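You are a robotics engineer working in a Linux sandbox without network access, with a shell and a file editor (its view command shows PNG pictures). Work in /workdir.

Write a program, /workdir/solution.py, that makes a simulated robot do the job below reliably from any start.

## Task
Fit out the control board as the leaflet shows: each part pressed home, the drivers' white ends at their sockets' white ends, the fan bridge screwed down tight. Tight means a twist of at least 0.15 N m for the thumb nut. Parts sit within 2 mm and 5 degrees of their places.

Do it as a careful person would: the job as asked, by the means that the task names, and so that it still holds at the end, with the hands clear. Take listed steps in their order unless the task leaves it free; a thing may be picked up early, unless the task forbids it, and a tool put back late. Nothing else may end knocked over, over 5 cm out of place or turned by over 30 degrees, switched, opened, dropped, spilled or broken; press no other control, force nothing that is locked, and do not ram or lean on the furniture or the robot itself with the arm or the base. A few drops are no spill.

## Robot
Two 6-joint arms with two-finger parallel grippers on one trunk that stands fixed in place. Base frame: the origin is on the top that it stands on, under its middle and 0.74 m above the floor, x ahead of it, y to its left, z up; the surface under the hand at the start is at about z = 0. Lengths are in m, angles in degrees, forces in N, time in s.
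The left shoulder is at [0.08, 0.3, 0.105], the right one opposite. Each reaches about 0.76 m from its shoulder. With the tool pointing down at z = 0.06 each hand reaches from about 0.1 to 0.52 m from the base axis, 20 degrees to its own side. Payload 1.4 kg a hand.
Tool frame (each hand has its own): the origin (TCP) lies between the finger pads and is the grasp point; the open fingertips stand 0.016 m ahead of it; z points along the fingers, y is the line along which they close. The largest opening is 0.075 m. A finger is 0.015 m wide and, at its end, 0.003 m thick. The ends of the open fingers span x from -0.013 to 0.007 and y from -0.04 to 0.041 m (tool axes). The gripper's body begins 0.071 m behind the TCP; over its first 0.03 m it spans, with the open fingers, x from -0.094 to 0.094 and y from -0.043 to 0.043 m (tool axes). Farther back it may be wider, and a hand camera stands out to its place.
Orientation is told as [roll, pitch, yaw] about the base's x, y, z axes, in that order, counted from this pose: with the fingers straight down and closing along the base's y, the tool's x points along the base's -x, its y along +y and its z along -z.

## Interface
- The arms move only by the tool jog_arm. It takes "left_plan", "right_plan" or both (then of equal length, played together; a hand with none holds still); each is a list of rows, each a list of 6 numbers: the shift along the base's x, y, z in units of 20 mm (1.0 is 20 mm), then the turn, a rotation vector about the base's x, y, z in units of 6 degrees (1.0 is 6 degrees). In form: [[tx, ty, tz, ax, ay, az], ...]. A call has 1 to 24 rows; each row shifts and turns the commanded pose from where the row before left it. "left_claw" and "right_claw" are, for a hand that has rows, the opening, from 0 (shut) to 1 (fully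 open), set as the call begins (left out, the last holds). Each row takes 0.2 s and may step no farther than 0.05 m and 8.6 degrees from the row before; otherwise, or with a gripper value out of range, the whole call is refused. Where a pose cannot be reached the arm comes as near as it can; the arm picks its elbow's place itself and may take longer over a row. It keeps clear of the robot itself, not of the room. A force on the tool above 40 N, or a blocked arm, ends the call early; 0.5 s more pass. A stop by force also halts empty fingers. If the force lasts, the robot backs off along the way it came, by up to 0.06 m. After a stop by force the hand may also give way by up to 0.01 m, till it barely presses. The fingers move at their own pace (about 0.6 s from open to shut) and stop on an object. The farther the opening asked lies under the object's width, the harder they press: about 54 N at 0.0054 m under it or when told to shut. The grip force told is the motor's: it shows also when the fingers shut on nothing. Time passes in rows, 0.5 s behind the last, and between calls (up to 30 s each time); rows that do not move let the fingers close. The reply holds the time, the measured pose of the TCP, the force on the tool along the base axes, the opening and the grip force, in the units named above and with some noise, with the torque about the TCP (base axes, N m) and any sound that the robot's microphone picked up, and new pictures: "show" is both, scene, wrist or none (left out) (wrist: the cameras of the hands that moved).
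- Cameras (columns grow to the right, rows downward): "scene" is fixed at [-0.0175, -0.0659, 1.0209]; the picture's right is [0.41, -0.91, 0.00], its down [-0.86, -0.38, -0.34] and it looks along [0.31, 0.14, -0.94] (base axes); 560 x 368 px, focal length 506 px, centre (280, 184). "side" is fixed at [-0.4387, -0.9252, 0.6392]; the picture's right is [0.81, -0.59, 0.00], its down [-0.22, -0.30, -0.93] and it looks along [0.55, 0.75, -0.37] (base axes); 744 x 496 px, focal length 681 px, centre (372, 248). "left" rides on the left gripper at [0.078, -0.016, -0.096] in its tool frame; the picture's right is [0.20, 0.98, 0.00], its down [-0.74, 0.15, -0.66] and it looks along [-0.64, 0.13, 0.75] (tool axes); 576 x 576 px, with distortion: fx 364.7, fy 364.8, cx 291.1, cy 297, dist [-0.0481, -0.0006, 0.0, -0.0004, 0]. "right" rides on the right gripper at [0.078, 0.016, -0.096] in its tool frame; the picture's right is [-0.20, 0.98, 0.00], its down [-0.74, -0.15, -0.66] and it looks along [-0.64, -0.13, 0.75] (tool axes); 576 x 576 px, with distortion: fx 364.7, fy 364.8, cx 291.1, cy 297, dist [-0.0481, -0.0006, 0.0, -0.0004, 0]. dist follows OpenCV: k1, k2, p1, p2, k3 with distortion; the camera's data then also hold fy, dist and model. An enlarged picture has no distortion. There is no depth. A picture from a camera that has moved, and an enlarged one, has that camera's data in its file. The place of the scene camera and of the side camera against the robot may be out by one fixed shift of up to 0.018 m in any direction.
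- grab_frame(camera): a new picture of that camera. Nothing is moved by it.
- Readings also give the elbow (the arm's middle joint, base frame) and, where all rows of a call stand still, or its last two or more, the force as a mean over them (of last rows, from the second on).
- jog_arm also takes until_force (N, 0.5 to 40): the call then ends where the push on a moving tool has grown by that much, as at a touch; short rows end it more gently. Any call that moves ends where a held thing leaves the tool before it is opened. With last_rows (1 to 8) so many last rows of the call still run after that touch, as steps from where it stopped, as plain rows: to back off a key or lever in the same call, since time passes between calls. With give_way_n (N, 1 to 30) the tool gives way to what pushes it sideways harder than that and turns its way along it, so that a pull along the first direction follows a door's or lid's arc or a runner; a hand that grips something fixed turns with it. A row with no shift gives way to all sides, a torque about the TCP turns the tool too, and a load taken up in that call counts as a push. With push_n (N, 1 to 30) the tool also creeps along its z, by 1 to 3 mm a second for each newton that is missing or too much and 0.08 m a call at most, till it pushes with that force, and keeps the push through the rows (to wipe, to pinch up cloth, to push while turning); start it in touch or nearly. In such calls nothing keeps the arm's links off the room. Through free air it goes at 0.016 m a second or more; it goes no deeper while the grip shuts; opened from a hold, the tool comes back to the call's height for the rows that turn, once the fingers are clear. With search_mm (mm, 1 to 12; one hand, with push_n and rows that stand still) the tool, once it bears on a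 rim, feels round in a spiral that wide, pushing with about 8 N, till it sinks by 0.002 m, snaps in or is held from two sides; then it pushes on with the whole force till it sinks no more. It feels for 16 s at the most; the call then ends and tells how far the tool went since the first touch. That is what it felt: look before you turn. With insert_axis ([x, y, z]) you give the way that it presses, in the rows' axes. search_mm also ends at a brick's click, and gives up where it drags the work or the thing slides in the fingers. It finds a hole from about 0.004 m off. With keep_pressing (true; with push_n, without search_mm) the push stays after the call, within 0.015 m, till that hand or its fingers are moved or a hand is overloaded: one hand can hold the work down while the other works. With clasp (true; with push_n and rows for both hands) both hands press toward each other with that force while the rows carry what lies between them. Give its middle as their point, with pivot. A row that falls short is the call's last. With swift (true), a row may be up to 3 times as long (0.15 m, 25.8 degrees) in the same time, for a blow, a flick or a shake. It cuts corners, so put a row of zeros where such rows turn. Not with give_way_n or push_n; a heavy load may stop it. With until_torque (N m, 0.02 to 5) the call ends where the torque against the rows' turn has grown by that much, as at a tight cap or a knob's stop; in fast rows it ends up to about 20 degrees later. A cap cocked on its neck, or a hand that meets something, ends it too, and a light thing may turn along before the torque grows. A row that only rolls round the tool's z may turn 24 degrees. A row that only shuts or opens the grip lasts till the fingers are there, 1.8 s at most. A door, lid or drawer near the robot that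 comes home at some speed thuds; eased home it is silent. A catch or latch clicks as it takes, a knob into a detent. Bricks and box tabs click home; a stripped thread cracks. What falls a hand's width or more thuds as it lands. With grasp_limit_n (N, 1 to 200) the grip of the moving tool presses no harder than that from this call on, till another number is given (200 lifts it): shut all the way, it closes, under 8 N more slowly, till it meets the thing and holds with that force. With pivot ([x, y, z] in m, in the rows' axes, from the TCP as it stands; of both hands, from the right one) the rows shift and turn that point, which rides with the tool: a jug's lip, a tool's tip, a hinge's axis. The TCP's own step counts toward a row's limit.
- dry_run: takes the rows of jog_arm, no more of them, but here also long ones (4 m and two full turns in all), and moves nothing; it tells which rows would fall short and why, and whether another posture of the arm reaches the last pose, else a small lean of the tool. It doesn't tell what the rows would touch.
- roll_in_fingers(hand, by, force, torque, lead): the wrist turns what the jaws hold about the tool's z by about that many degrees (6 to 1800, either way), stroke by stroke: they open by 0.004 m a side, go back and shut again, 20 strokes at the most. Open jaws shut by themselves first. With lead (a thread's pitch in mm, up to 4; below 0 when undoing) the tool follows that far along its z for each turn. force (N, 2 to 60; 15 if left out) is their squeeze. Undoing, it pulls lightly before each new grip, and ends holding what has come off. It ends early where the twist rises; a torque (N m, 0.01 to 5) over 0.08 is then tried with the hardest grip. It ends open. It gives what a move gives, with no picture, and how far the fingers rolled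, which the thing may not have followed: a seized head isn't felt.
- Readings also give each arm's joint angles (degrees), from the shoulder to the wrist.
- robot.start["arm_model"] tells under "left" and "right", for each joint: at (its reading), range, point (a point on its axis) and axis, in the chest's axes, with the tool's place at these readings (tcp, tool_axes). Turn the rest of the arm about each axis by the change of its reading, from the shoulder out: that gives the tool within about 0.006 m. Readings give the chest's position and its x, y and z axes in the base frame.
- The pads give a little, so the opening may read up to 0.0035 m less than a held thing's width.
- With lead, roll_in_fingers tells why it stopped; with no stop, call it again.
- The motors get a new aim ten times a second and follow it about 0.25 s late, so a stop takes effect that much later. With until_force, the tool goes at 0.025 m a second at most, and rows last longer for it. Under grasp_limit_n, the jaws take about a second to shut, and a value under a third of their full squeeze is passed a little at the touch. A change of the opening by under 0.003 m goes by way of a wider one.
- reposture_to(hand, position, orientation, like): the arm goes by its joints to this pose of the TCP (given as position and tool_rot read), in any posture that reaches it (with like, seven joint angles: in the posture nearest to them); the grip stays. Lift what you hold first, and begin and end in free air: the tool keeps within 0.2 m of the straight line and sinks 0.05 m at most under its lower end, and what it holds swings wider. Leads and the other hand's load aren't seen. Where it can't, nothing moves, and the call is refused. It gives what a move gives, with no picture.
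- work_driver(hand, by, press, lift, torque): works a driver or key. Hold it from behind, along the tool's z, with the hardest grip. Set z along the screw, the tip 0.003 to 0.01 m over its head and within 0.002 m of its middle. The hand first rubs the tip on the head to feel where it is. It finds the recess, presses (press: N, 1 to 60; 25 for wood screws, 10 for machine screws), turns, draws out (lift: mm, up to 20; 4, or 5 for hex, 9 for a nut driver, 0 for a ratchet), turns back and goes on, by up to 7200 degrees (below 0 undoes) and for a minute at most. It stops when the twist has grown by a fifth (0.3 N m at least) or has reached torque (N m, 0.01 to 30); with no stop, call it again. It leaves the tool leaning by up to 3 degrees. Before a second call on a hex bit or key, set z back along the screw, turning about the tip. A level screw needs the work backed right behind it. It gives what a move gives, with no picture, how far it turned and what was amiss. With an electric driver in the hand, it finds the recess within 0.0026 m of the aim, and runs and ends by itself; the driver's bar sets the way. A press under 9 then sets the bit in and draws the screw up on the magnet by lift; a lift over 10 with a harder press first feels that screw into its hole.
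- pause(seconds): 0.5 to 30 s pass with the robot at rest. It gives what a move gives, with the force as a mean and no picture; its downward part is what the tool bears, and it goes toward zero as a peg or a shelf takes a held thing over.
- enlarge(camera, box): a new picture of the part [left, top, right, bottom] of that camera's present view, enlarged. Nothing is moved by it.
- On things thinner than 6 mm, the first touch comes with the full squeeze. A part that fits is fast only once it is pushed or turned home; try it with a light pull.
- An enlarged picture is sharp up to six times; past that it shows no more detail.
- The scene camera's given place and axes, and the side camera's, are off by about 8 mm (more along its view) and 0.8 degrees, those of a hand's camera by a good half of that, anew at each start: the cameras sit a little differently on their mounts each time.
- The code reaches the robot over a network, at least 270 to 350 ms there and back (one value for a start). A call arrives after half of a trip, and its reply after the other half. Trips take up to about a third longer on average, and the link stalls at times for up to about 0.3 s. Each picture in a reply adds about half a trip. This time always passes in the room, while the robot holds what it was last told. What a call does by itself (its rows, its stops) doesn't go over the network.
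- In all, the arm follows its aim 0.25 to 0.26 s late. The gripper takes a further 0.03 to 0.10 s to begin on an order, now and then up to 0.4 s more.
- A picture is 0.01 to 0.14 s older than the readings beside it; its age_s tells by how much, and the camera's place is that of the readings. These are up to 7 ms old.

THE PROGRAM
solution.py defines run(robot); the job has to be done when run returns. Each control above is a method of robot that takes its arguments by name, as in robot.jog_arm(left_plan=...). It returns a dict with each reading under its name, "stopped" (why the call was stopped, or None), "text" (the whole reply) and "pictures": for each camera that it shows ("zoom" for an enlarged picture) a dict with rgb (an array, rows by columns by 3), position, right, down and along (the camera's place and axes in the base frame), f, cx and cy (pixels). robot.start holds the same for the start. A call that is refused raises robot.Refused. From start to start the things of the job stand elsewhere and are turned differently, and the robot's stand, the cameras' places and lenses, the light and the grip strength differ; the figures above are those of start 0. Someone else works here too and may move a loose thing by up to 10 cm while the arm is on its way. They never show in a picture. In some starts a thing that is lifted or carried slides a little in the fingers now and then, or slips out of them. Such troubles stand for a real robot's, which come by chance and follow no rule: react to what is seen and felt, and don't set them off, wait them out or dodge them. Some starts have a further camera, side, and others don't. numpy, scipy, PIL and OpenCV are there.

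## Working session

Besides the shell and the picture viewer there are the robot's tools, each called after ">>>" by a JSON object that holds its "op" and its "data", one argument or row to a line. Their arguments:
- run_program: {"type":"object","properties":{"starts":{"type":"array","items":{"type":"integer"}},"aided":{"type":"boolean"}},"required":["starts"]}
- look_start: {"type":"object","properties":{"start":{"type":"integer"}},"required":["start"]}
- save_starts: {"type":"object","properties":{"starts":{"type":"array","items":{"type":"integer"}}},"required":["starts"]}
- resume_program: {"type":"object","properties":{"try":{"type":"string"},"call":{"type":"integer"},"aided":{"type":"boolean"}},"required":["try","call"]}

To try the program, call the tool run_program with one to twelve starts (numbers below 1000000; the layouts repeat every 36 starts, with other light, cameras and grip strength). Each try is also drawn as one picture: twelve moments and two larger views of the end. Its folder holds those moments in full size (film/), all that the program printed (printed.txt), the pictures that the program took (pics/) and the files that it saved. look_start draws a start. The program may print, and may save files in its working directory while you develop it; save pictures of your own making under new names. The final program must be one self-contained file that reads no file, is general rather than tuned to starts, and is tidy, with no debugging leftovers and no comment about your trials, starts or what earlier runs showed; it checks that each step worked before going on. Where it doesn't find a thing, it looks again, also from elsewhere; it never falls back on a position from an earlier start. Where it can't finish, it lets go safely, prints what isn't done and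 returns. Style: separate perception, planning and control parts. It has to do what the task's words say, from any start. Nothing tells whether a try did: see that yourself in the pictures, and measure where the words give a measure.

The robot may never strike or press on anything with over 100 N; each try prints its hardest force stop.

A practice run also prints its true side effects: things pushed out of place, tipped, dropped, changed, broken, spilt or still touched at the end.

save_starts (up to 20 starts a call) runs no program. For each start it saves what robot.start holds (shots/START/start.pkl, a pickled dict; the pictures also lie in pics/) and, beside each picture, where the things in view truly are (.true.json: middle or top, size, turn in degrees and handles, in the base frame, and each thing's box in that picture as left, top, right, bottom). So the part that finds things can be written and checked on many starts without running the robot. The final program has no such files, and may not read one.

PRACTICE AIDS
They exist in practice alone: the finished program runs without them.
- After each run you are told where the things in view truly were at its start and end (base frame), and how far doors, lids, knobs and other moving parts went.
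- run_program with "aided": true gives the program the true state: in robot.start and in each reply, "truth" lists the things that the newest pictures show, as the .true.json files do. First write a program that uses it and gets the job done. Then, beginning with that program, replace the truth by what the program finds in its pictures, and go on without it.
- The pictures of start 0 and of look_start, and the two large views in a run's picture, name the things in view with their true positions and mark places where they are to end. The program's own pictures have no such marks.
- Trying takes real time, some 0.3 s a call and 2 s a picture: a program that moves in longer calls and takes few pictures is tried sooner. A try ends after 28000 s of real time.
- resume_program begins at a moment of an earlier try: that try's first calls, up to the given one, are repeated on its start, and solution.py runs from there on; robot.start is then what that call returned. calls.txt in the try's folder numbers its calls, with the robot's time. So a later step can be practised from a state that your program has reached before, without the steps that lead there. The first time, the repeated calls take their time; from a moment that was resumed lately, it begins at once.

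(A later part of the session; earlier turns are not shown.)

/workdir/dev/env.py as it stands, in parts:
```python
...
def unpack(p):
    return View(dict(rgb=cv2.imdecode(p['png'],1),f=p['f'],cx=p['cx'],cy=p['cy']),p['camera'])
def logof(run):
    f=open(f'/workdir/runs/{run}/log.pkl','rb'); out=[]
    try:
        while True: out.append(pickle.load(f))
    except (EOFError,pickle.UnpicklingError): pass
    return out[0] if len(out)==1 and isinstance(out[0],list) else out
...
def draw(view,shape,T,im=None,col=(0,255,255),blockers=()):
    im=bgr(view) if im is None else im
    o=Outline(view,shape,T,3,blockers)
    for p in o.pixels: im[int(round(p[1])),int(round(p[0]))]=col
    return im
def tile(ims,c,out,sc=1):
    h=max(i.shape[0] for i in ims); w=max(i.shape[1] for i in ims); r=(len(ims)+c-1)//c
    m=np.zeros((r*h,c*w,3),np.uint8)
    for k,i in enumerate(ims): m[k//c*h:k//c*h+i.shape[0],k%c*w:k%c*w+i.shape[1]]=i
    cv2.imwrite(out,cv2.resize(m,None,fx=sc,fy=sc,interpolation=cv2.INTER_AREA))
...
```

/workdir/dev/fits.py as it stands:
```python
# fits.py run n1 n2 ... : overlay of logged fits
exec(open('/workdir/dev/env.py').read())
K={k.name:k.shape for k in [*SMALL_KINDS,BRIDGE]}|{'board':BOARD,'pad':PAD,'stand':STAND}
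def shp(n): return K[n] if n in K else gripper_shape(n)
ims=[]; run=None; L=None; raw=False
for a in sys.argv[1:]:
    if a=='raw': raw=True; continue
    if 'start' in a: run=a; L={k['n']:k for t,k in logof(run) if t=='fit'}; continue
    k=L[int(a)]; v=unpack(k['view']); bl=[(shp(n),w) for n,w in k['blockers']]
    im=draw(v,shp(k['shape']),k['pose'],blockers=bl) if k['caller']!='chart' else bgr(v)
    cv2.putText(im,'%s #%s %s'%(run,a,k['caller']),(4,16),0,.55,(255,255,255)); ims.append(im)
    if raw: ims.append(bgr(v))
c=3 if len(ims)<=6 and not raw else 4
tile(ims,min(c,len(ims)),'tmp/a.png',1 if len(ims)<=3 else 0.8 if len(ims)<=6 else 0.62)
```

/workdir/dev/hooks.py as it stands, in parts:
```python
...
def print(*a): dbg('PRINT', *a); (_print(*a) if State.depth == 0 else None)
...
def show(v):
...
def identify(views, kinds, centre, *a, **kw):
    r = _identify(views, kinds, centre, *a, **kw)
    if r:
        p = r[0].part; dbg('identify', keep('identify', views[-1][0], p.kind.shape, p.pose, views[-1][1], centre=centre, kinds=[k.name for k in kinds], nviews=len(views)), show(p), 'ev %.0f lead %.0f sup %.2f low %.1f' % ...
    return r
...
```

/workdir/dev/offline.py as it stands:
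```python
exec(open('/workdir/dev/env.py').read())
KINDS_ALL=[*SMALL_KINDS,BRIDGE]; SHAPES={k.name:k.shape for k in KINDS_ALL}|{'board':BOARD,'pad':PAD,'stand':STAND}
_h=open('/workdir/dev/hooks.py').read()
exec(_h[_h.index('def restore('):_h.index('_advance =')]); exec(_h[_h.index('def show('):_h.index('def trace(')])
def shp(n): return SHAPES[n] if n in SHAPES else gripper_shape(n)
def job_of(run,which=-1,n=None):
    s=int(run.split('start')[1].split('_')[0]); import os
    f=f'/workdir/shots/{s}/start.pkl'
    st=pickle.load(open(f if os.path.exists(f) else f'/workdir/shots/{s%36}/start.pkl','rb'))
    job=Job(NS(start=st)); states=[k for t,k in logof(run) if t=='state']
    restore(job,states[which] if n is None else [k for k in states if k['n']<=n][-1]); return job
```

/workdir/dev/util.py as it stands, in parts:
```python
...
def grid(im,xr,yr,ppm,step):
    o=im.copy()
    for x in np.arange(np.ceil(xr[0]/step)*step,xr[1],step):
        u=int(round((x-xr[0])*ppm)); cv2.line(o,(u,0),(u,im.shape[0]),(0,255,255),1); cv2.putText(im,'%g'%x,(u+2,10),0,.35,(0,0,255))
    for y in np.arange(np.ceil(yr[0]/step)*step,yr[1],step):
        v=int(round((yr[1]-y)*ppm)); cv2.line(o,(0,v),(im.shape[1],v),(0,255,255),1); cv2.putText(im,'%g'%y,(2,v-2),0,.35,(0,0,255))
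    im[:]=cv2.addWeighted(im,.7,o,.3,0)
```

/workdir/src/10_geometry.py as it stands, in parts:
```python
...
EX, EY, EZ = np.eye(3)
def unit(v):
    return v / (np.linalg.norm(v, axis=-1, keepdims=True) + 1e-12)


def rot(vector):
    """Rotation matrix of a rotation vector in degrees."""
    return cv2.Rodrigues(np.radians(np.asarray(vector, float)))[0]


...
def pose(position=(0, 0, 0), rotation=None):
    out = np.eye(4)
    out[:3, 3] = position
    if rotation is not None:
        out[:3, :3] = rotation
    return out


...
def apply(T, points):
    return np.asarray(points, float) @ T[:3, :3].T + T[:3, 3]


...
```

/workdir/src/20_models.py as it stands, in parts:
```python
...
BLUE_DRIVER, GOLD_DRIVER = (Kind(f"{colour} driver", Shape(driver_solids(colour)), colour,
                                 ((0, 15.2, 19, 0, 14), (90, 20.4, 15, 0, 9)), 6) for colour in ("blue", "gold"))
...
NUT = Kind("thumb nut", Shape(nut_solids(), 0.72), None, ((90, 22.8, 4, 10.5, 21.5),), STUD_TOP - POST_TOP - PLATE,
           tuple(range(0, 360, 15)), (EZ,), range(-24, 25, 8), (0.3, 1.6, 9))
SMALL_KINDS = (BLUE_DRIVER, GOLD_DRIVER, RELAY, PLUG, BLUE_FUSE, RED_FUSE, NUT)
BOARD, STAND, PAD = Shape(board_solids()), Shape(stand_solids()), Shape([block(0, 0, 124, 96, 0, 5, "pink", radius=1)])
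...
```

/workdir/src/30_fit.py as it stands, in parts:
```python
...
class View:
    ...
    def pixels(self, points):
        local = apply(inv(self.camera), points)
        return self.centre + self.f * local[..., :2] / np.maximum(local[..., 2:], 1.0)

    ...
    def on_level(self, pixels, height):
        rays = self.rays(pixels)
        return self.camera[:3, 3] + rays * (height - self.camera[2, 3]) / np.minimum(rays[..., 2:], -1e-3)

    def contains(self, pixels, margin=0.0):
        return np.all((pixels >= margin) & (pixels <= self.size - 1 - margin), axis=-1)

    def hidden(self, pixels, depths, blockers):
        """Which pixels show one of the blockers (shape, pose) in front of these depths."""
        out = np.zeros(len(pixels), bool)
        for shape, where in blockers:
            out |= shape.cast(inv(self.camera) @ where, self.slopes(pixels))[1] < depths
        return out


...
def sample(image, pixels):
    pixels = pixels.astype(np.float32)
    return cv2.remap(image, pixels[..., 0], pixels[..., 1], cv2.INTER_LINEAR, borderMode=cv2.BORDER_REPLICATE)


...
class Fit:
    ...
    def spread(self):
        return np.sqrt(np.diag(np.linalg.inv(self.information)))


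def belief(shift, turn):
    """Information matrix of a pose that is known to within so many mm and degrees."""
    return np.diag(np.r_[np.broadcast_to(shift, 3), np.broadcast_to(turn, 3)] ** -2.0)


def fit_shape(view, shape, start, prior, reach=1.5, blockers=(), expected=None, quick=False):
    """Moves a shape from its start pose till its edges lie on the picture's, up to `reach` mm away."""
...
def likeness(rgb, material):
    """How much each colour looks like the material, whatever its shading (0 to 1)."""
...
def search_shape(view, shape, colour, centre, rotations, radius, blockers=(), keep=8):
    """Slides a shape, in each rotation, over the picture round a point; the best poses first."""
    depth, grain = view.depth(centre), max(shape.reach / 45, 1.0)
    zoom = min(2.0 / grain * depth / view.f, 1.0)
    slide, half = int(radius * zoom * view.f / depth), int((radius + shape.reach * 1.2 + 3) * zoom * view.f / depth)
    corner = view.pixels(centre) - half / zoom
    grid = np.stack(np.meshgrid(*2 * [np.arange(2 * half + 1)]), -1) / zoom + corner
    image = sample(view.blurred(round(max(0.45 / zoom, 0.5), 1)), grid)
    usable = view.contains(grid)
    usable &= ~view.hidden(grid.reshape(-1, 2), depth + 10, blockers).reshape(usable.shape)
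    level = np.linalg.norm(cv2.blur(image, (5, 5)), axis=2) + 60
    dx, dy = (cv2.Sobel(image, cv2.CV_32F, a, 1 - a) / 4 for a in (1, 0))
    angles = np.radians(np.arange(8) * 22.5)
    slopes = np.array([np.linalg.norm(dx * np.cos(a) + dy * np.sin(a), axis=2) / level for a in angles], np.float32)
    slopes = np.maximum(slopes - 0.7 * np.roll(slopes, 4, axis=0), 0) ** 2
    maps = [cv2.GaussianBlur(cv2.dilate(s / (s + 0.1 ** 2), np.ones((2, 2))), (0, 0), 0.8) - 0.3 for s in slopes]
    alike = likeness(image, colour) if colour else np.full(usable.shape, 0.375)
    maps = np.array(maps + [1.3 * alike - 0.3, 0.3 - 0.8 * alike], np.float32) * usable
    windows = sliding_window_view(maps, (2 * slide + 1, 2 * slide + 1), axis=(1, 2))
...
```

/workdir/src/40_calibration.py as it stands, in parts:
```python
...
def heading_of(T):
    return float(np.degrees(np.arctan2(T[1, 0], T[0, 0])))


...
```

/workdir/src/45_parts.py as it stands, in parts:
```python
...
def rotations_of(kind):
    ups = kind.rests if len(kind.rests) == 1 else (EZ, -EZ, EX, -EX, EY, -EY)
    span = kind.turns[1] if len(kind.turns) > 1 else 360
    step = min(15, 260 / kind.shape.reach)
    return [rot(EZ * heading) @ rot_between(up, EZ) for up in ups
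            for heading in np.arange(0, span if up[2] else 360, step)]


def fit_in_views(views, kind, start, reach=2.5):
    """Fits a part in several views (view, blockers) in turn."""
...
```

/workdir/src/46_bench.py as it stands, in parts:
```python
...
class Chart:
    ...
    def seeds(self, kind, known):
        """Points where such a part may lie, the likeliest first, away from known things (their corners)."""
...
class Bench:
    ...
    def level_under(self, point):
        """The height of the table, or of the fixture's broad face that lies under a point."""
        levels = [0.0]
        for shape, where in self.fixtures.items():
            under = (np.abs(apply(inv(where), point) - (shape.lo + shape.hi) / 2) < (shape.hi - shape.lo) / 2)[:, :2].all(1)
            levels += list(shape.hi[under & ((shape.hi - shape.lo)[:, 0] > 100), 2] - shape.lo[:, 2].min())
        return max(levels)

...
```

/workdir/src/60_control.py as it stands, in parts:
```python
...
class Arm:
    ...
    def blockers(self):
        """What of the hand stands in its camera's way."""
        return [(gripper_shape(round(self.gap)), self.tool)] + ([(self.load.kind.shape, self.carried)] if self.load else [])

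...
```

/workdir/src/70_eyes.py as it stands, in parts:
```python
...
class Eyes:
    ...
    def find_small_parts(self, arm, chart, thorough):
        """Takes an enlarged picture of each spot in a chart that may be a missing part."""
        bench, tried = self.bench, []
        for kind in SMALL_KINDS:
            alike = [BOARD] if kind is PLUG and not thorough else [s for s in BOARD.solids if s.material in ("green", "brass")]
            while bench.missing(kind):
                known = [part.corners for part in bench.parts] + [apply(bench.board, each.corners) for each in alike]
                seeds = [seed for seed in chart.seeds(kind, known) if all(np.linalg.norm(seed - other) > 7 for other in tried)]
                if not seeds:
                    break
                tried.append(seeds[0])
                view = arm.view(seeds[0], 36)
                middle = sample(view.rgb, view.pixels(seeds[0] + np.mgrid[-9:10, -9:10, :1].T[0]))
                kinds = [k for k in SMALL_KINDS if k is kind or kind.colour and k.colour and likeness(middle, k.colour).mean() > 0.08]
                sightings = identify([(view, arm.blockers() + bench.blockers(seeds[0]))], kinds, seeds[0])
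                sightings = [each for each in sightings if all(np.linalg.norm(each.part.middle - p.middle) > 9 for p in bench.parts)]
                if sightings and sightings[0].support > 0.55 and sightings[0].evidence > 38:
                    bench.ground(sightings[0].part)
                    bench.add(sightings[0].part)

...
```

View /workdir/tmp/a.png

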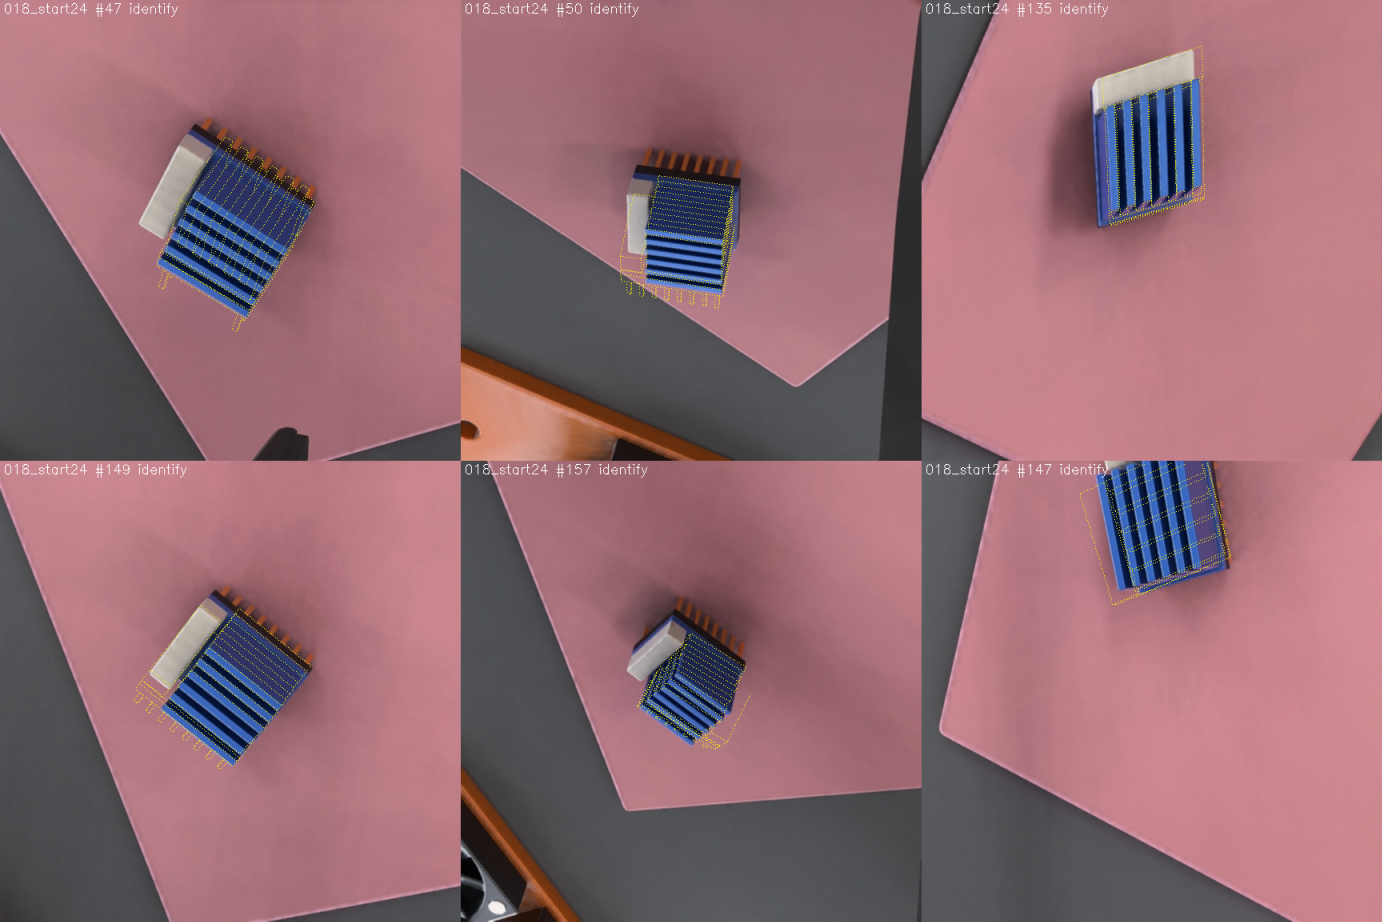

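```bash
cd /workdir && sed -n 1,40p runs/018_start24/debug.txt | cut -c1-150; cat > /tmp/t.py <<'EOF'
exec(open('/workdir/dev/offline.py').read())
L={k['n']:k for t,k in logof('018_start24') if t=='fit'}
for n in (47,50,135,149,157):
    k=L[n]; v=unpack(k['view']); bl=[(shp(a),w) for a,w in k['blockers']]
    print(n,k['centre'],k['kinds'],[(a,np.round(w[:3,3])) for a,w in k['blockers']], 'cam',v.camera[:3,3])
    for s in identify([(v,bl)],[BLUE_DRIVER],k['centre'])[:3]: print('   ',show(s.part),s.evidence,s.support)
EOF
python3 /tmp/t.py
```

```text
  46  116  calibrate  -> None  (cpu 18)
  46  116  > survey 
  48  119   chart #1 [ 260. -243.  296.]
  49  119   identify #2 plug@[ 233. -107.   11.] up[-0. -0.  1.] ev 150 lead 49 sup 0.85 low -0.5
  50  119   identify #3 plug@[ 366. -157.   14.] up[-0.  0.  1.] ev 165 lead 56 sup 0.84 low 2.6
  51  119   identify #4 red fuse@[ 249. -373.   -5.] up[ 0.  -0.9  0.4] ev 72 lead 18 sup 0.33 low -9.3
  52  119   identify #5 red fuse@[ 332. -397.    4.] up[-0.   0.9  0.4] ev 60 lead 2 sup 0.27 low -0.3
  53  119   identify #6 red fuse@[160. -32.   7.] up[-0.  1.  0.] ev 161 lead 55 sup 0.89 low 4.4
  54  119   identify #7 thumb nut@[179. -75.  14.] up[ 0. -0.  1.] ev 101 lead 101 sup 0.85 low 2.8
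  55  119   identify #8 thumb nut@[ 416. -161.   13.] up[-0.  0.  1.] ev 90 lead 90 sup 0.83 low 2.0
  57  132   chart #9 [ 433. -404.  298.]
  58  132   identify #10 relay@[ 404. -291.   19.] up[-0. -0.  1.] ev 278 lead 73 sup 0.90 low 1.5
  61  145   chart #11 [ 85.  47. 308.]
  62  145   identify #12 blue driver@[165. 160.  16.] up[ 0. -0.  1.] ev 367 lead 170 sup 0.89 low 4.1
  63  145   identify #13 blue fuse@[179.  61.   5.] up[-0.   1.   0.1] ev 158 lead 72 sup 0.92 low 2.2
  64  145   identify #14 blue driver@[136. 240.  10.] up[ 0. -0. -1.] ev 283 lead 57 sup 0.92 low -1.2
  65  145   identify #15 relay@[288.  24.   9.] up[-0.1  1.  -0.1] ev 72 lead 8 sup 0.27 low -1.3
  66  145   identify #16 red fuse@[321. 191.   8.] up[ 0. -1. -0.] ev -12 lead 8 sup 0.27 low 5.2
  68  163   chart #17 [300. 201. 266.]
  69  163   identify #18 red fuse@[353. 232.   5.] up[0.  1.  0.2] ev 7 lead 18 sup 0.34 low 2.8
  70  163   identify #19 red fuse@[322. 239.   6.] up[-0.3  0.  -1. ] ev 13 lead 1 sup 0.43 low -5.2
  72  172   chart #20 [198. 216. 280.]
  73  172   identify #21 blue fuse@[239. 192.   9.] up[ 0.  -1.   0.3] ev 32 lead 6 sup 0.19 low 6.2
  75  178   chart #22 [346.  96. 286.]
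  76  178   identify #23 gold driver@[345. 152.  20.] up[-0.1 -0.   1. ] ev 34 lead 5 sup 0.39 low 7.8
  77  178   identify #24 gold driver@[284.  24.  18.] up[-0. -0.  1.] ev 419 lead 152 sup 0.90 low 6.1
  79  190   chart #25 [179. 272. 202.]
  82  198   chart #26 [112. -12. 276.]
  84  203   chart #27 [ 209. -255.  190.]
  86  207   chart #28 [396. -79. 285.]
  88  212   chart #29 [130. -76. 296.]
  90  217   chart #30 [ 239. -157.  312.]
  93  225   chart #31 [ 60. 121. 284.]
  95  230   chart #32 [436. 356. 302.]
  96  230   identify #33 blue fuse@[243. 185.   9.] up[0.3 0.  0.9] ev -5 lead 13 sup 0.12 low -2.1
  98  237   chart #34 [251. 263. 244.]
 101  247   chart #35 [423.  69. 315.]
 102  247   identify #36 blue fuse@[226. 182.  13.] up[-0.4  0.9  0. ] ev -16 lead 14 sup 0.19 low 8.0
 104  256   chart #37 [ 62. 222. 219.]
 107  264   chart #38 [185. -98. 284.]
47 [239.47 191.15  10.  ] ['blue driver', 'blue fuse'] [(75, array([175., 228., 125.])), ('fan bridge', array([342., 235.,   0.])), ('pad', array([217., 183.,   0.]))] cam [120.19 160.92 231.41]
    blue driver@[236. 190.  13.] up[-0.1  0.9  0.4] 71.93311645363468 0.37356596098930706
    blue driver@[239. 191.   9.] up[0.1 1.  0. ] 53.23841151053157 0.29983531386322276
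    blue driver@[242. 192.   5.] up[-0.3  0.9  0.1] 45.24432589197613 0.24209989602601298
50 [242.15 190.38  10.  ] ['blue driver', 'blue fuse'] [(75, array([ 86., 162., 153.])), ('fan bridge', array([342., 235.,   0.])), ('pad', array([217., 183.,   0.]))] cam [  0.98 174.63 260.07]
    blue driver@[244. 189.  12.] up[ 1.  -0.   0.2] 125.33478016824708 0.3902120057535967
    blue driver@[239. 188.  17.] up[ 1.  -0.  -0.1] 101.38891772769242 0.3721753614589259
    blue driver@[243. 188.  13.] up[ 0.9 -0.1  0.5] 99.62150081538192 0.3690940377846114
135 [233.56 188.3   10.  ] ['blue driver', 'blue fuse'] [(75, array([289., 291., 187.])), ('fan bridge', array([342., 235.,   0.])), ('pad', array([217., 183.,   0.]))] cam [263.26 229.93 307.17]
    blue driver@[233. 188.  17.] up[-0.1  0.   1. ] 198.4894633453779 0.4296743949138749
    blue driver@[234. 187.  10.] up[-0.3 -0.1  1. ] 83.55362316352256 0.20222159262715533
    blue driver@[233. 188.  13.] up[-0.1  0.2  1. ] 55.81620877106137 0.19886373265962
149 [238.89 191.26  10.  ] ['blue driver', 'blue fuse'] [(75, array([170., 188., 155.])), ('fan bridge', array([342., 235.,   0.])), ('pad', array([217., 183.,   0.]))] cam [110.52 157.65 274.73]
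    blue driver@[238. 188.  15.] up[ 0.8 -0.   0.6] 166.1773161703623 0.48302441487984166
    blue driver@[240. 189.  13.] up[ 1.  -0.   0.2] 60.862494690851186 0.28112808854703075
    blue driver@[235. 188.  22.] up[ 1.  -0.  -0.3] 58.672735656463914 0.29103734465078573
157 [240.13 196.61  10.  ] ['blue driver', 'blue fuse'] [(75, array([ 99.,  46., 190.])), ('fan bridge', array([342., 235.,   0.])), ('pad', array([217., 183.,   0.]))] cam [ 39.95  16.24 309.81]
    blue driver@[242. 200.   6.] up[-0.9 -0.   0.5] 109.8901152904838 0.3150924229965769
    blue driver@[243. 200.   7.] up[-1.  -0.   0.2] 106.85292230685133 0.25692920609099884
    blue driver@[240. 198.  11.] up[-1.  -0.1 -0.2] 100.03075769629399 0.24703936070988858
```

```bash
cd /workdir && cat > /tmp/t.py <<'EOF'
exec(open('/workdir/dev/offline.py').read())
L={k['n']:k for t,k in logof('018_start24') if t=='fit'}
ims=[]
for n in (47,135,149):
    k=L[n]; v=unpack(k['view']); bl=[(shp(a),w) for a,w in k['blockers']]
    res=[]
    for h in range(0,360,15):
        st=search_shape(v,BLUE_DRIVER.shape,'blue',k['centre'],[rot(EZ*h)],12,bl)[0]
        s=fit_in_views([(v,bl)],BLUE_DRIVER,st); res.append((s.evidence,h,s,st))
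    res.sort(key=lambda r:-r[0])
    for e,h,s,st in res[:3]: print(n,h,show(s.part),'%.0f %.2f'%(e,s.support),heading_of(s.part.pose),apply(st,BLUE_DRIVER.shape.centre))
    ims.append(draw(v,BLUE_DRIVER.shape,res[0][2].part.pose,blockers=bl))
    print([ (np.round(w[2,:3]),round(heading_of(w))) for w in search_shape(v,BLUE_DRIVER.shape,'blue',k['centre'],rotations_of(BLUE_DRIVER),12,bl,keep=10)])
tile(ims,3,'tmp/a.png')
EOF
python3 /tmp/t.py
```

```text
47 15 blue driver@[235. 188.  16.] up[0. 0. 1.] 361 0.86 14.792119419055817 [238.94 189.65   8.68]
47 195 blue driver@[234. 192.  16.] up[-0.  0.  1.] 282 0.52 -166.5075090995359 [236.49 193.02   9.64]
47 30 blue driver@[239. 189.   6.] up[-0.1  0.   1. ] 119 0.32 22.04982746866514 [240.51 188.41   8.69]
[(array([ 0., -1.,  0.]), 120), (array([0., 1., 0.]), -60), (array([ 0.,  0., -1.]), -165), (array([1., 0., 0.]), 30), (array([ 0.,  0., -1.]), 15), (array([-1.,  0.,  0.]), -150), (array([0., 1., 0.]), -90), (array([1., 0., 0.]), 0), (array([ 0.,  0., -1.]), -105), (array([-1.,  0.,  0.]), 180)]
135 15 blue driver@[235. 188.  17.] up[-0.  0.  1.] 369 0.77 14.540079845849904 [234.05 188.32  10.11]
135 195 blue driver@[235. 188.  18.] up[0.  0.1 1. ] 211 0.57 -164.98104349821588 [234.53 188.33  10.21]
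135 285 blue driver@[232. 190.  20.] up[ 0.  -0.1  1. ] 133 0.42 -75.37393736765414 [231.41 189.56  10.27]
[(array([ 0., -0.,  1.]), 180), (array([ 0.,  0., -1.]), 0), (array([ 0., -0.,  1.]), 90), (array([ 0., -0.,  1.]), 0), (array([ 0.,  0., -1.]), -75), (array([ 0., -0.,  1.]), -90), (array([ 0., -0.,  1.]), 120), (array([ 0.,  0., -1.]), 90), (array([ 0.,  0., -1.]), 180), (array([-1.,  0.,  0.]), -165)]
149 15 blue driver@[234. 188.  16.] up[ 0. -0.  1.] 325 0.87 14.515282869763029 [238.11 189.07   8.94]
149 195 blue driver@[233. 192.  16.] up[-0.  0.  1.] 253 0.50 -166.49972253089047 [236.83 193.45   9.58]
149 30 blue driver@[238. 189.   7.] up[-0.1  0.1  1. ] 117 0.41 20.091340075327192 [238.64 188.09   8.93]
[(array([ 0.,  0., -1.]), -165), (array([ 0.,  0., -1.]), 15), (array([ 0., -1.,  0.]), 120), (array([0., 1., 0.]), -60), (array([1., 0., 0.]), 15), (array([ 0., -1.,  0.]), -75), (array([-1.,  0.,  0.]), -165), (array([ 0.,  0., -1.]), -75), (array([ 0.,  0., -1.]), 90), (array([ 0., -0.,  1.]), -165)]
```

View /workdir/tmp/a.png

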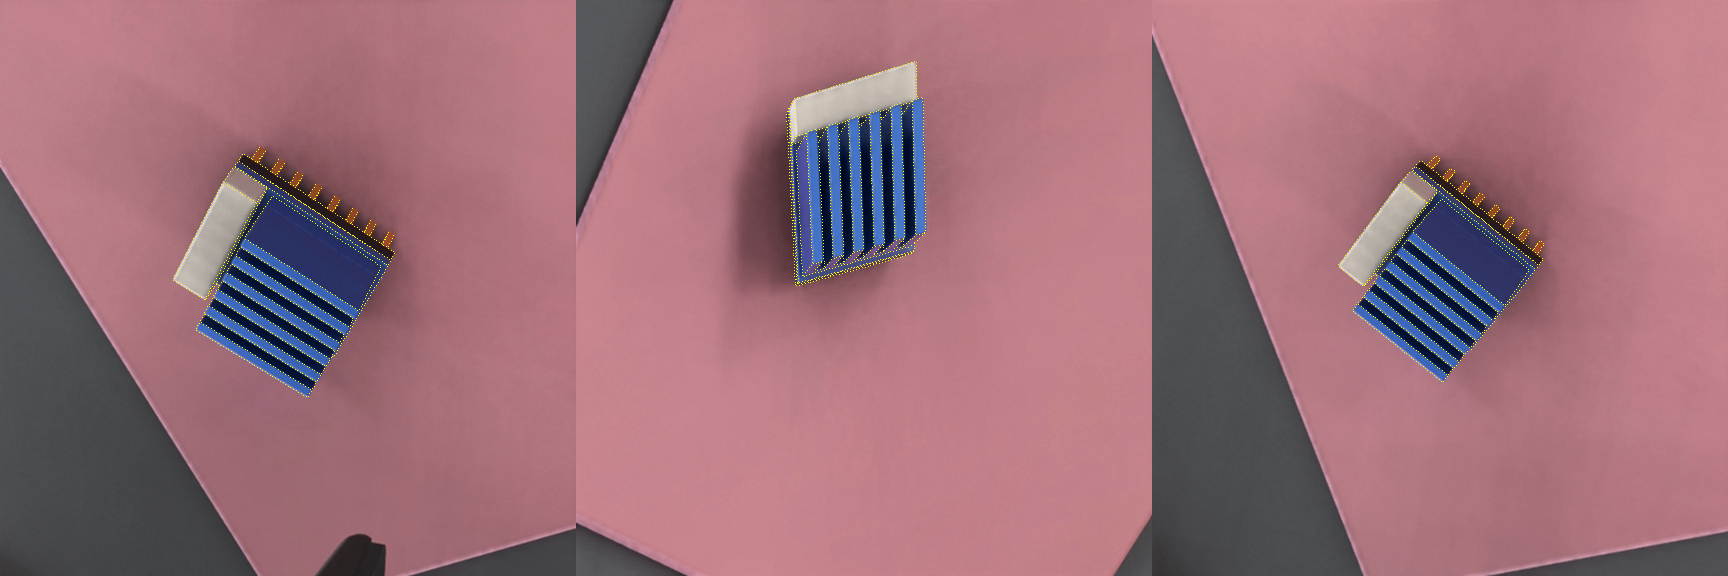

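```bash
cd /workdir && python3 - <<'EOF'
def sub(path, a, b, count=1):
    s=open(path).read(); assert a in s, (path, a); open(path,'w').write(s.replace(a,b,count))
sub('src/30_fit.py','''    usable = view.contains(grid)
    usable &= ~view.hidden(grid.reshape(-1, 2), depth + 10, blockers).reshape(usable.shape)
''','''    in_front = [blocker for blocker in blockers if blocker[0] not in (BOARD, STAND, PAD)]
    usable = view.contains(grid) & ~view.hidden(grid.reshape(-1, 2), depth + 10, in_front).reshape(grid.shape[:2])
''')
sub('src/70_eyes.py','''                view = arm.view(seeds[0], 36)
                middle = sample(view.rgb, view.pixels(seeds[0] + np.mgrid[-9:10, -9:10, :1].T[0]))
                kinds = [k for k in SMALL_KINDS if k is kind or kind.colour and k.colour and likeness(middle, k.colour).mean() > 0.08]
                sightings = identify([(view, arm.blockers() + bench.blockers(seeds[0]))], kinds, seeds[0])
''','''                spot = chart.view.on_level(chart.view.pixels(seeds[0]), seeds[0][2] + bench.level_under(seeds[0]) / 2)
                view = arm.view(spot, 36)
                middle = sample(view.rgb, view.pixels(spot + np.mgrid[-9:10, -9:10, :1].T[0]))
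                kinds = [k for k in SMALL_KINDS if k is kind or kind.colour and k.colour and likeness(middle, k.colour).mean() > 0.08]
                sightings = identify([(view, arm.blockers() + bench.blockers(spot))], kinds, spot)
''')
EOF
cat > /tmp/t.py <<'EOF'
exec(open('/workdir/dev/offline.py').read())
L={k['n']:k for t,k in logof('018_start24') if t=='fit'}
for n in (47,50,135,149,157,15):
    k=L[n]; v=unpack(k['view']); bl=[(shp(a),w) for a,w in k['blockers']]
    s=identify([(v,bl)],[BLUE_DRIVER if n!=15 else GOLD_DRIVER],k['centre'])[0]; print(n,show(s.part),s.evidence,s.support,k['kinds'])
L={k['n']:k for t,k in logof('018_start2') if t=='fit'}
for n in (51,52,55,56,59,60):
    k=L[n]; v=unpack(k['view']); bl=[(shp(a),w) for a,w in k['blockers']]
    f=fit_shape(v,NUT.shape,k['pose'],belief(8,8),2.5,bl); ray=unit(f.pose[:3,3]-v.camera[:3,3])
    print(n,f.pose[:3,3],f.support,f.spread(),'ray',ray,'on table',f.pose[:3,3]-ray*f.pose[2,3]/ray[2], 'cam',v.camera[:3,3])
EOF
python3 /tmp/t.py; grep -v "^ *[0-9]* *[0-9]* *board #\|register #" runs/018_start2/debug.txt | sed -n '/refit #60/,+6p' | cut -c1-200;  grep -n "nut" runs/018_start2/debug.txt | head -5 | cut -c1-160; python3 dev/fits.py 018_start2 51 52 55 56 59 60
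```

```text
47 blue driver@[235. 188.  16.] up[0. 0. 1.] 356.27286255403504 0.8585524212414846 ['blue driver', 'blue fuse']
50 blue driver@[234. 188.  16.] up[-0. -0.  1.] 394.16351865895444 0.8967247867767117 ['blue driver', 'blue fuse']
135 blue driver@[235. 188.  17.] up[-0.  0.  1.] 369.26484295186617 0.7716801698551035 ['blue driver', 'blue fuse']
149 blue driver@[234. 188.  16.] up[ 0. -0.  1.] 324.84748542625834 0.868640641052014 ['blue driver', 'blue fuse']
157 blue driver@[235. 189.  14.] up[-0.  0.  1.] 408.9814838960801 0.9123242448625142 ['blue driver', 'blue fuse']
15 gold driver@[283.  23.  18.] up[0. 0. 1.] 363.98695894273743 0.8447906692634096 ['gold driver', 'relay']
51 [ 433.28 -107.89   -1.21] 0.851307781555294 [0.21 0.13 0.26 0.28 0.22 1.85] ray [ 0.53  0.23 -0.82] on table [ 432.5  -108.23    0.  ] cam [ 334.88 -151.74  151.67]
52 [ 428.33 -110.06   -1.5 ] 0.8264734152982152 [0.14 0.19 0.26 0.32 0.38 1.63] ray [ 0.05 -0.38 -0.92] on table [ 428.26 -109.44    0.  ] cam [420.04 -40.53 166.01]
55 [ 431.09 -109.87   -0.85] 0.5951028728456068 [0.31 0.31 0.38 0.53 0.41 2.18] ray [ 0.39 -0.37 -0.85] on table [ 430.7 -109.5    0. ] cam [362.85 -44.52 148.91]
56 [ 427.91 -106.17    0.02] 0.9406860462613176 [0.16 0.19 0.27 0.32 0.33 1.5 ] ray [-0.23  0.35 -0.91] on table [ 427.9  -106.16    0.  ] cam [ 476.11 -177.71  187.41]
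59 [ 432.22 -109.6    -1.46] 0.8711352734320699 [0.19 0.11 0.23 0.25 0.2  1.76] ray [ 0.54 -0.22 -0.81] on table [ 431.25 -109.19    0.  ] cam [336.58 -69.67 143.37]
60 [ 431.43 -107.7    -2.16] 0.620441650094959 [2.48 4.55 3.65 1.6  2.15 3.76] ray [ 0.28 -0.66 -0.7 ] on table [ 430.56 -105.65    0.  ] cam [388.    -4.87 106.29]
 165  401      refit #60 [-0.3  1.8 -2.5 -0.1  0.2 -0.1] sup 0.60
 169  410      lower 23.54 -> None z 21.0 F[0.4 0.2 0.6] gap 33.9 
 169  410     reach_round thumb nut@[ 432. -110.   11.] up[-0.  0.  1.] Move(1.2 L w23+11 lean -23>-24 final up[0. 0. 1.] org[ 4.5  0.  23.6]) -> left err [-1.5  0.6 -2.5  0.1  0.1  0.2] 
 172  414     measure_load #61 [ 2.3 -1.3 -1.7 -0.2 -1.3 -0.1] sup 0.60
 172  414    pick -> left F[-7.9  8.8 -3.3] gap 21.2 
 172  414    > insert left [392.3  79.6  50.6]
 174  420      measure_load #62 [ 1.5 -0.5 -1.5  0.3  0.7 -0.7] sup 0.83
11:  55  136   identify #9 thumb nut@[ 425. -106.   17.] up[-0.  0.  1.] ev 93 lead 93 sup 0.86 low 6.3
13:  59  162   identify #11 thumb nut@[419. 176.  11.] up[-0.   0.1  1. ] ev -38 lead -38 sup 0.21 low -0.0
23:  76  206   identify #21 thumb nut@[ 455. -268.   11.] up[0. 0. 1.] ev 87 lead 87 sup 0.81 low 0.1
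69: 140  341  > fit left nut thumb nut [392.3  79.6  50.6]
70: 140  341   > advance thumb nut@[ 425. -106.   17.] up[-0.  0.  1.] [392.3  79.6  50.6]
```

View /workdir/tmp/a.png

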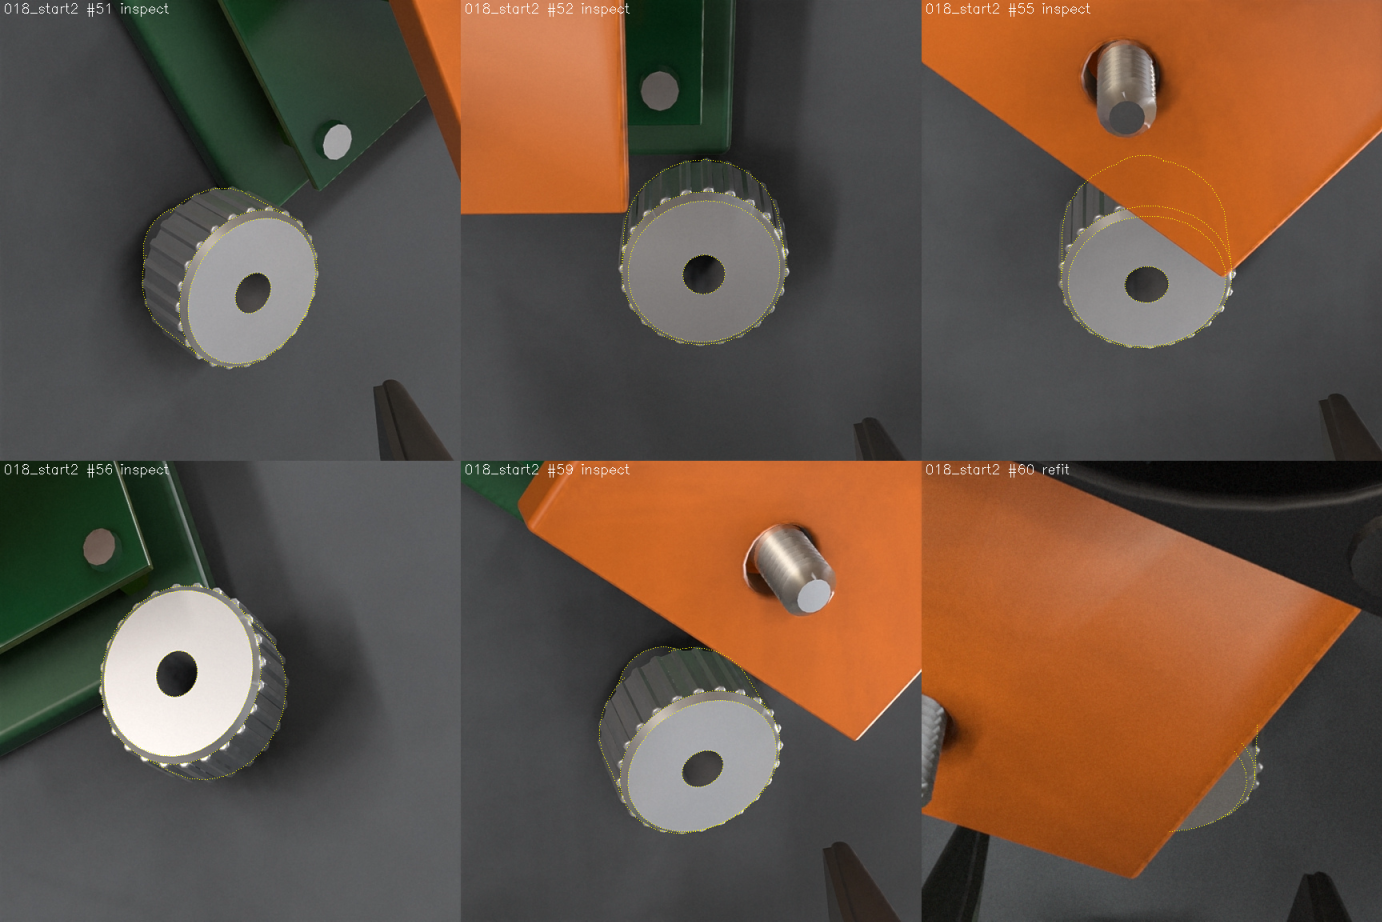

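```bash
cd /workdir && sed -n '/def cast/,/^$/p' src/10_geometry.py; sed -n '/insert left \[371.8  -1.7/,/SETBACK/p' runs/018_start24/debug.txt | head -22 | cut -c1-170;  sed -n '/insert right \[371.1/,/SETBACK/p' runs/018_start24/debug.txt | head -8 | cut -c1-170
```

```text
    def cast(self, in_camera, slopes):
        """First face (-1: none) and its depth on each ray (x/z, y/z) of the camera."""
        face, depth = np.full(len(slopes), -1), np.full(len(slopes), np.inf)
        boxes = apply(in_camera, self.boxes)
        flat = boxes[..., :2] / np.maximum(boxes[..., 2:], 1.0)
        lo, hi = flat.min(1), flat.max(1)
        x, y = slopes[:, :1], slopes[:, 1:]
        ray, solid = np.nonzero((x > lo[:, 0]) & (x < hi[:, 0]) & (y > lo[:, 1]) & (y < hi[:, 1]))
        if not len(ray):
            return face, depth
        eye = inv(in_camera)[:3, 3]
        directions = np.c_[slopes, np.ones(len(slopes))] @ in_camera[:3, :3]
        rate = np.einsum("pfk,pk->pf", self.normals[solid], directions[ray]) + 1e-12
        reach = (self.offsets - self.normals @ eye)[solid] / rate
        entries = np.where(rate < 0, reach, -np.inf)
        first, near = entries.argmax(1), entries.max(1)
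        hits = np.flatnonzero((near > 0) & (near < np.where(rate > 0, reach, np.inf).min(1)))
        hits = hits[np.argsort(-near[hits])]
        face[ray[hits]] = solid[hits] * self.faces_each + first[hits]
        depth[ray[hits]] = near[hits]
        return face, depth

 231  553    > insert left [371.8  -1.7  24.1]
 234  562      measure_load #76 [ 0.1  0.  -0.1 -0.2 -0.4  0. ] sup 0.80
 234  562      board #77 [ 0.7  0.7 -0.7] sup 0.68 n 1646
 241  574      measure_load #78 [-0.1  0.   0.2 -0.  -0.2 -0. ] sup 0.79
 241  574      board #79 [-1.4 -1.3  0.1] sup 0.76 n 1543
 247  583      measure_load #80 [ 0.1 -0.  -0.1  0.   0.1  0. ] sup 0.80
 247  583      board #81 [-0.1  0.2  0.1] sup 0.75 n 1520
 253  592      measure_load #82 [-0.1  0.   0.1  0.1 -0.   0.1] sup 0.79
 253  592      board #83 [-0.   0.  -0.3] sup 0.75 n 1550
 259  601      measure_load #84 [ 0.  -0.  -0.   0.1  0.   0.1] sup 0.78
 259  601      board #85 [ 0.2 -0.2 -0. ] sup 0.73 n 1526
 265  610      measure_load #86 [ 0.2 -0.  -0.1 -0.   0.5 -0.1] sup 0.82
 265  610      board #87 [-0.2 -0.2  0.1] sup 0.74 n 1522
 271  618      measure_load #88 [ 0.1 -0.  -0.1 -0.   0.2 -0.1] sup 0.79
 271  618      board #89 [ 0.  -0.1  0.3] sup 0.74 n 1450
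 276  628     SETBACK in line_up left [371.8  -1.7  24.1] : the blue driver could not be lined up
 299  675    > insert left [371.8  -1.7  24.1]
 302  683      measure_load #94 [-0.1  0.   0.2  0.  -0.7  0.2] sup 0.81
 302  683      board #95 [-0.3 -0.2 -0.6] sup 0.69 n 1681
 309  694      measure_load #96 [-0.1  0.   0.1  0.1  1.2  0.1] sup 0.84
 309  694      board #97 [-0.3 -0.1 -0.1] sup 0.74 n 1560
 315  703      measure_load #98 [-0.1  0.   0.2 -0.1 -1.3  0.2] sup 0.83
 517 1132    > insert right [371.1 -61.7  24.1]
 519 1137      measure_load #168 [0. 0. 0. 0. 0. 0.] sup 0.00
 519 1137     SETBACK in line_up right [371.1 -61.7  24.1] : the gold driver can't be made out in the fingers
 543 1184    > insert right [371.1 -61.7  24.1]
 545 1189      measure_load #173 [-0.1 -0.  -0.   0.  -0.8  0. ] sup 0.87
 545 1189      board #174 [ 0.4 -0.  -0.9] sup 0.87 n 1606
 549 1195      measure_load #175 [ 0.   0.  -0.  -0.  -0.1 -0. ] sup 0.85
 549 1195      board #176 [-0.9  0.7  0.1] sup 0.85 n 1508
```

```bash
cd /workdir && sed -n '/fit driver FEED/,$p' runs/018_start18/debug.txt | cut -c1-260 | head -40; grep -c "" runs/018_start18/debug.txt; grep "SETBACK\|line_up\|plan " runs/018_start18/debug.txt | sed 's/plan .*->/plan/' | cut -c1-150 | head -14
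```

```text
 311  649  > fit driver FEED gold driver [392.7 -60.2  24.1]
 311  649   > survey [392.7  -60.24  24.1 ] (gold driver)
 313  654    chart #101 [ 438. -103.  240.]
 316  663    chart #102 [437.   8. 236.]
 317  663    identify #103 gold driver@[361.  68.  17.] up[0.  0.1 1. ] ev 221 lead 75 sup 0.64 low 5.1
 317  663   survey -> None missing [] fixtures ['board', 'stand', 'pad'] 
 317  663   > advance gold driver@[361.  68.  18.] up[0.  0.1 1. ] [392.7 -60.2  24.1]
 319  670    identify #104 gold driver@[361.  70.  17.] up[0. 0. 1.] ev 257 lead 172 sup 0.51 low 5.1
 319  670    plan gold driver@[361.  70.  18.] up[0. 0. 1.]  -> Move(2.9 L w15+11 lean -31>-30 final up[0. 0. 1.] org[ 7.5 -0.  21.1])  (cpu 6)
 319  670    > pick gold driver@[361.  70.  18.] up[0. 0. 1.] Move(2.9 L w15+11 lean -31>-30 final up[0. 0. 1.] org[ 7.5 -0.  21.1])
 321  683      refit #105 [-1.6 -3.6 -1.2 -1.  -0.3  0.4] sup 0.51
 331  701      lower 34.24 -> None z 36.9 F[-4.2  1.5  6.4] gap 25.8 
 331  701     reach_round gold driver@[361.  70.  18.] up[0. 0. 1.] Move(2.9 L w15+11 lean -31>-30 final up[0. 0. 1.] org[ 7.5 -0.  21.1]) -> left err [ 0.7 -0.5  2.6 -0.4  0.5 -0.1] 
 334  705     measure_load #106 [-0.1  0.2 -0.4  0.2  4.3  0.4] sup 0.27
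 334  705    SETBACK in pick gold driver@[361.  70.  18.] up[0. 0. 1.] Move(2.9 L w15+11 lean -31>-30 final up[0. 0. 1.] org[ 7.5 -0.  21.1]) : the gold driver can't be made out in the fingers
 334  705   PRINT driver FEED: the gold driver can't be made out in the fingers; trying again
 334  705   > recover 
 336  710    > set_down left
 337  713       [jog_arm] stopped in row 9 (left hand): the force on the tool passed its limit at 41 N (the readings are from after the stop); the commanded pose is now the measured one
 337  713      SETBACK in jog ([ 36.26   8.37 114.94  29.78  82.88 -11.95] [ 36.26   6.96 111.72  34.4   82.88 -11.95] [ 37.24   5.81 109.74  38.58  81.62 -15.18]) None : the left arm stopped early: stopped in row 9 (left hand): the force on the tool passed it
 339  717    > set_down left
 341  720       [jog_arm] stopped in row 7 (left hand): the force on the tool passed its limit at 40 N (the readings are from after the stop); the commanded pose is now the measured one
 341  720      SETBACK in jog ([ 37.83  10.76 110.59  37.28  81.44 -30.24] [ 37.83   9.49 107.23  41.91  81.44 -30.24] [ 39.04   7.82 105.91  45.72  79.81 -33.08]) None : the left arm stopped early: stopped in row 7 (left hand): the force on the tool passed it
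 343  725    > set_down left
 345  728       [jog_arm] stopped in row 6 (left hand): the force on the tool passed its limit at 45 N (the readings are from after the stop); the commanded pose is now the measured one
 345  728      SETBACK in jog ([ 38.11  12.76 106.97  43.23  79.99 -40.52] [ 38.11  11.6  103.55  47.81  79.99 -40.52] [ 40.21   8.35 105.83  50.12  77.83 -42.35]) None : the left arm stopped early: stopped in row 6 (left hand): the force on the tool passed it
 347  732    > set_down left
 349  735       [jog_arm] stopped in row 6 (left hand): the force on the tool passed its limit at 46 N (the readings are from after the stop); the commanded pose is now the measured one
 349  735      SETBACK in jog ([ 38.71  11.91 107.92  43.29  80.14 -44.74] [ 38.71  10.83 104.7   47.6   80.14 -44.74] [ 40.84   7.44 106.95  49.28  78.94 -43.09]) None : the left arm stopped early: stopped in row 6 (left hand): the force on the tool passed it
 351  739   > advance gold driver@[360.  67.  18.] up[0. 0. 1.] [392.7 -60.2  24.1]
 354  744    identify #107 gold driver@[370.  58.  27.] up[-0.3 -0.  -0.9] ev -34 lead 7 sup 0.10 low 13.3
 354  744   SETBACK in advance gold driver@[360.  67.  18.] up[0. 0. 1.] [392.7 -60.2  24.1] : the gold driver is not where it was
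 354  744   PRINT driver FEED: the gold driver is not where it was; trying again
 354  744   > recover 
 354  744    > recover 
 354  744     Traceback (most recent call last):
  File "solution.py", line 2401, in fit
    if self.advance(part, seat):
       ~~~~~~~~~~~~^^^^^^^^^^^^
  File "solution.py", line 2547, in g
296
 110  283    plan Move(1.1 L w15+11 lean -5>-5 final up[0. 0. 1.] org[-1.4 -0.  20.5])  (cpu 5)
 142  346     line_up left [392.4  29.8  24.1] -> None part-seat [-0.2  0.2  7.2 -1.7 -3.   0.5] F[ 1.7 -2.3  1.2] gap 14.3 q3 76 
 169  390    plan Move(1.3 L w15+11 lean -15>-15 final up[0. 0. 1.] org[ 1.8 -0.  20.3])  (cpu 4)
 220  484     line_up left [392.5  -0.2  24.1] -> None part-seat [ 0.4  0.3  7.2 -2.7 -3.6  0.3] F[ 3.  -3.4  0.6] gap 14.3 q3 78 
 258  551    plan Move(1.4 L w15+11 lean -3>-20 final up[0. 0. 1.] org[ 2.4  0.  20.1])  (cpu 4)
 287  605     line_up left [392.6 -30.2  24.1] -> None part-seat [ 0.3  0.3  7.6 -2.5 -1.4 -0.4] F[ 2.8 -2.9 -0.1] gap 14.3 q3 75 
 319  670    plan Move(2.9 L w15+11 lean -31>-30 final up[0. 0. 1.] org[ 7.5 -0.  21.1])  (cpu 6)
 334  705    SETBACK in pick gold driver@[361.  70.  18.] up[0. 0. 1.] Move(2.9 L w15+11 lean -31>-30 final up[0. 0. 1.] org[ 7.5 -0.  21.1]) : the go
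 337  713      SETBACK in jog ([ 36.26   8.37 114.94  29.78  82.88 -11.95] [ 36.26   6.96 111.72  34.4   82.88 -11.95] [ 37.24   5.81 109.74  38.58  8
 341  720      SETBACK in jog ([ 37.83  10.76 110.59  37.28  81.44 -30.24] [ 37.83   9.49 107.23  41.91  81.44 -30.24] [ 39.04   7.82 105.91  45.72  7
 345  728      SETBACK in jog ([ 38.11  12.76 106.97  43.23  79.99 -40.52] [ 38.11  11.6  103.55  47.81  79.99 -40.52] [ 40.21   8.35 105.83  50.12  7
 349  735      SETBACK in jog ([ 38.71  11.91 107.92  43.29  80.14 -44.74] [ 38.71  10.83 104.7   47.6   80.14 -44.74] [ 40.84   7.44 106.95  49.28  7
 354  744   SETBACK in advance gold driver@[360.  67.  18.] up[0. 0. 1.] [392.7 -60.2  24.1] : the gold driver is not where it was
```

```bash
cd /workdir && python3 dev/fits.py 018_start18 103 104 105 106 107 018_start24 168
```

```text
(no output)
```

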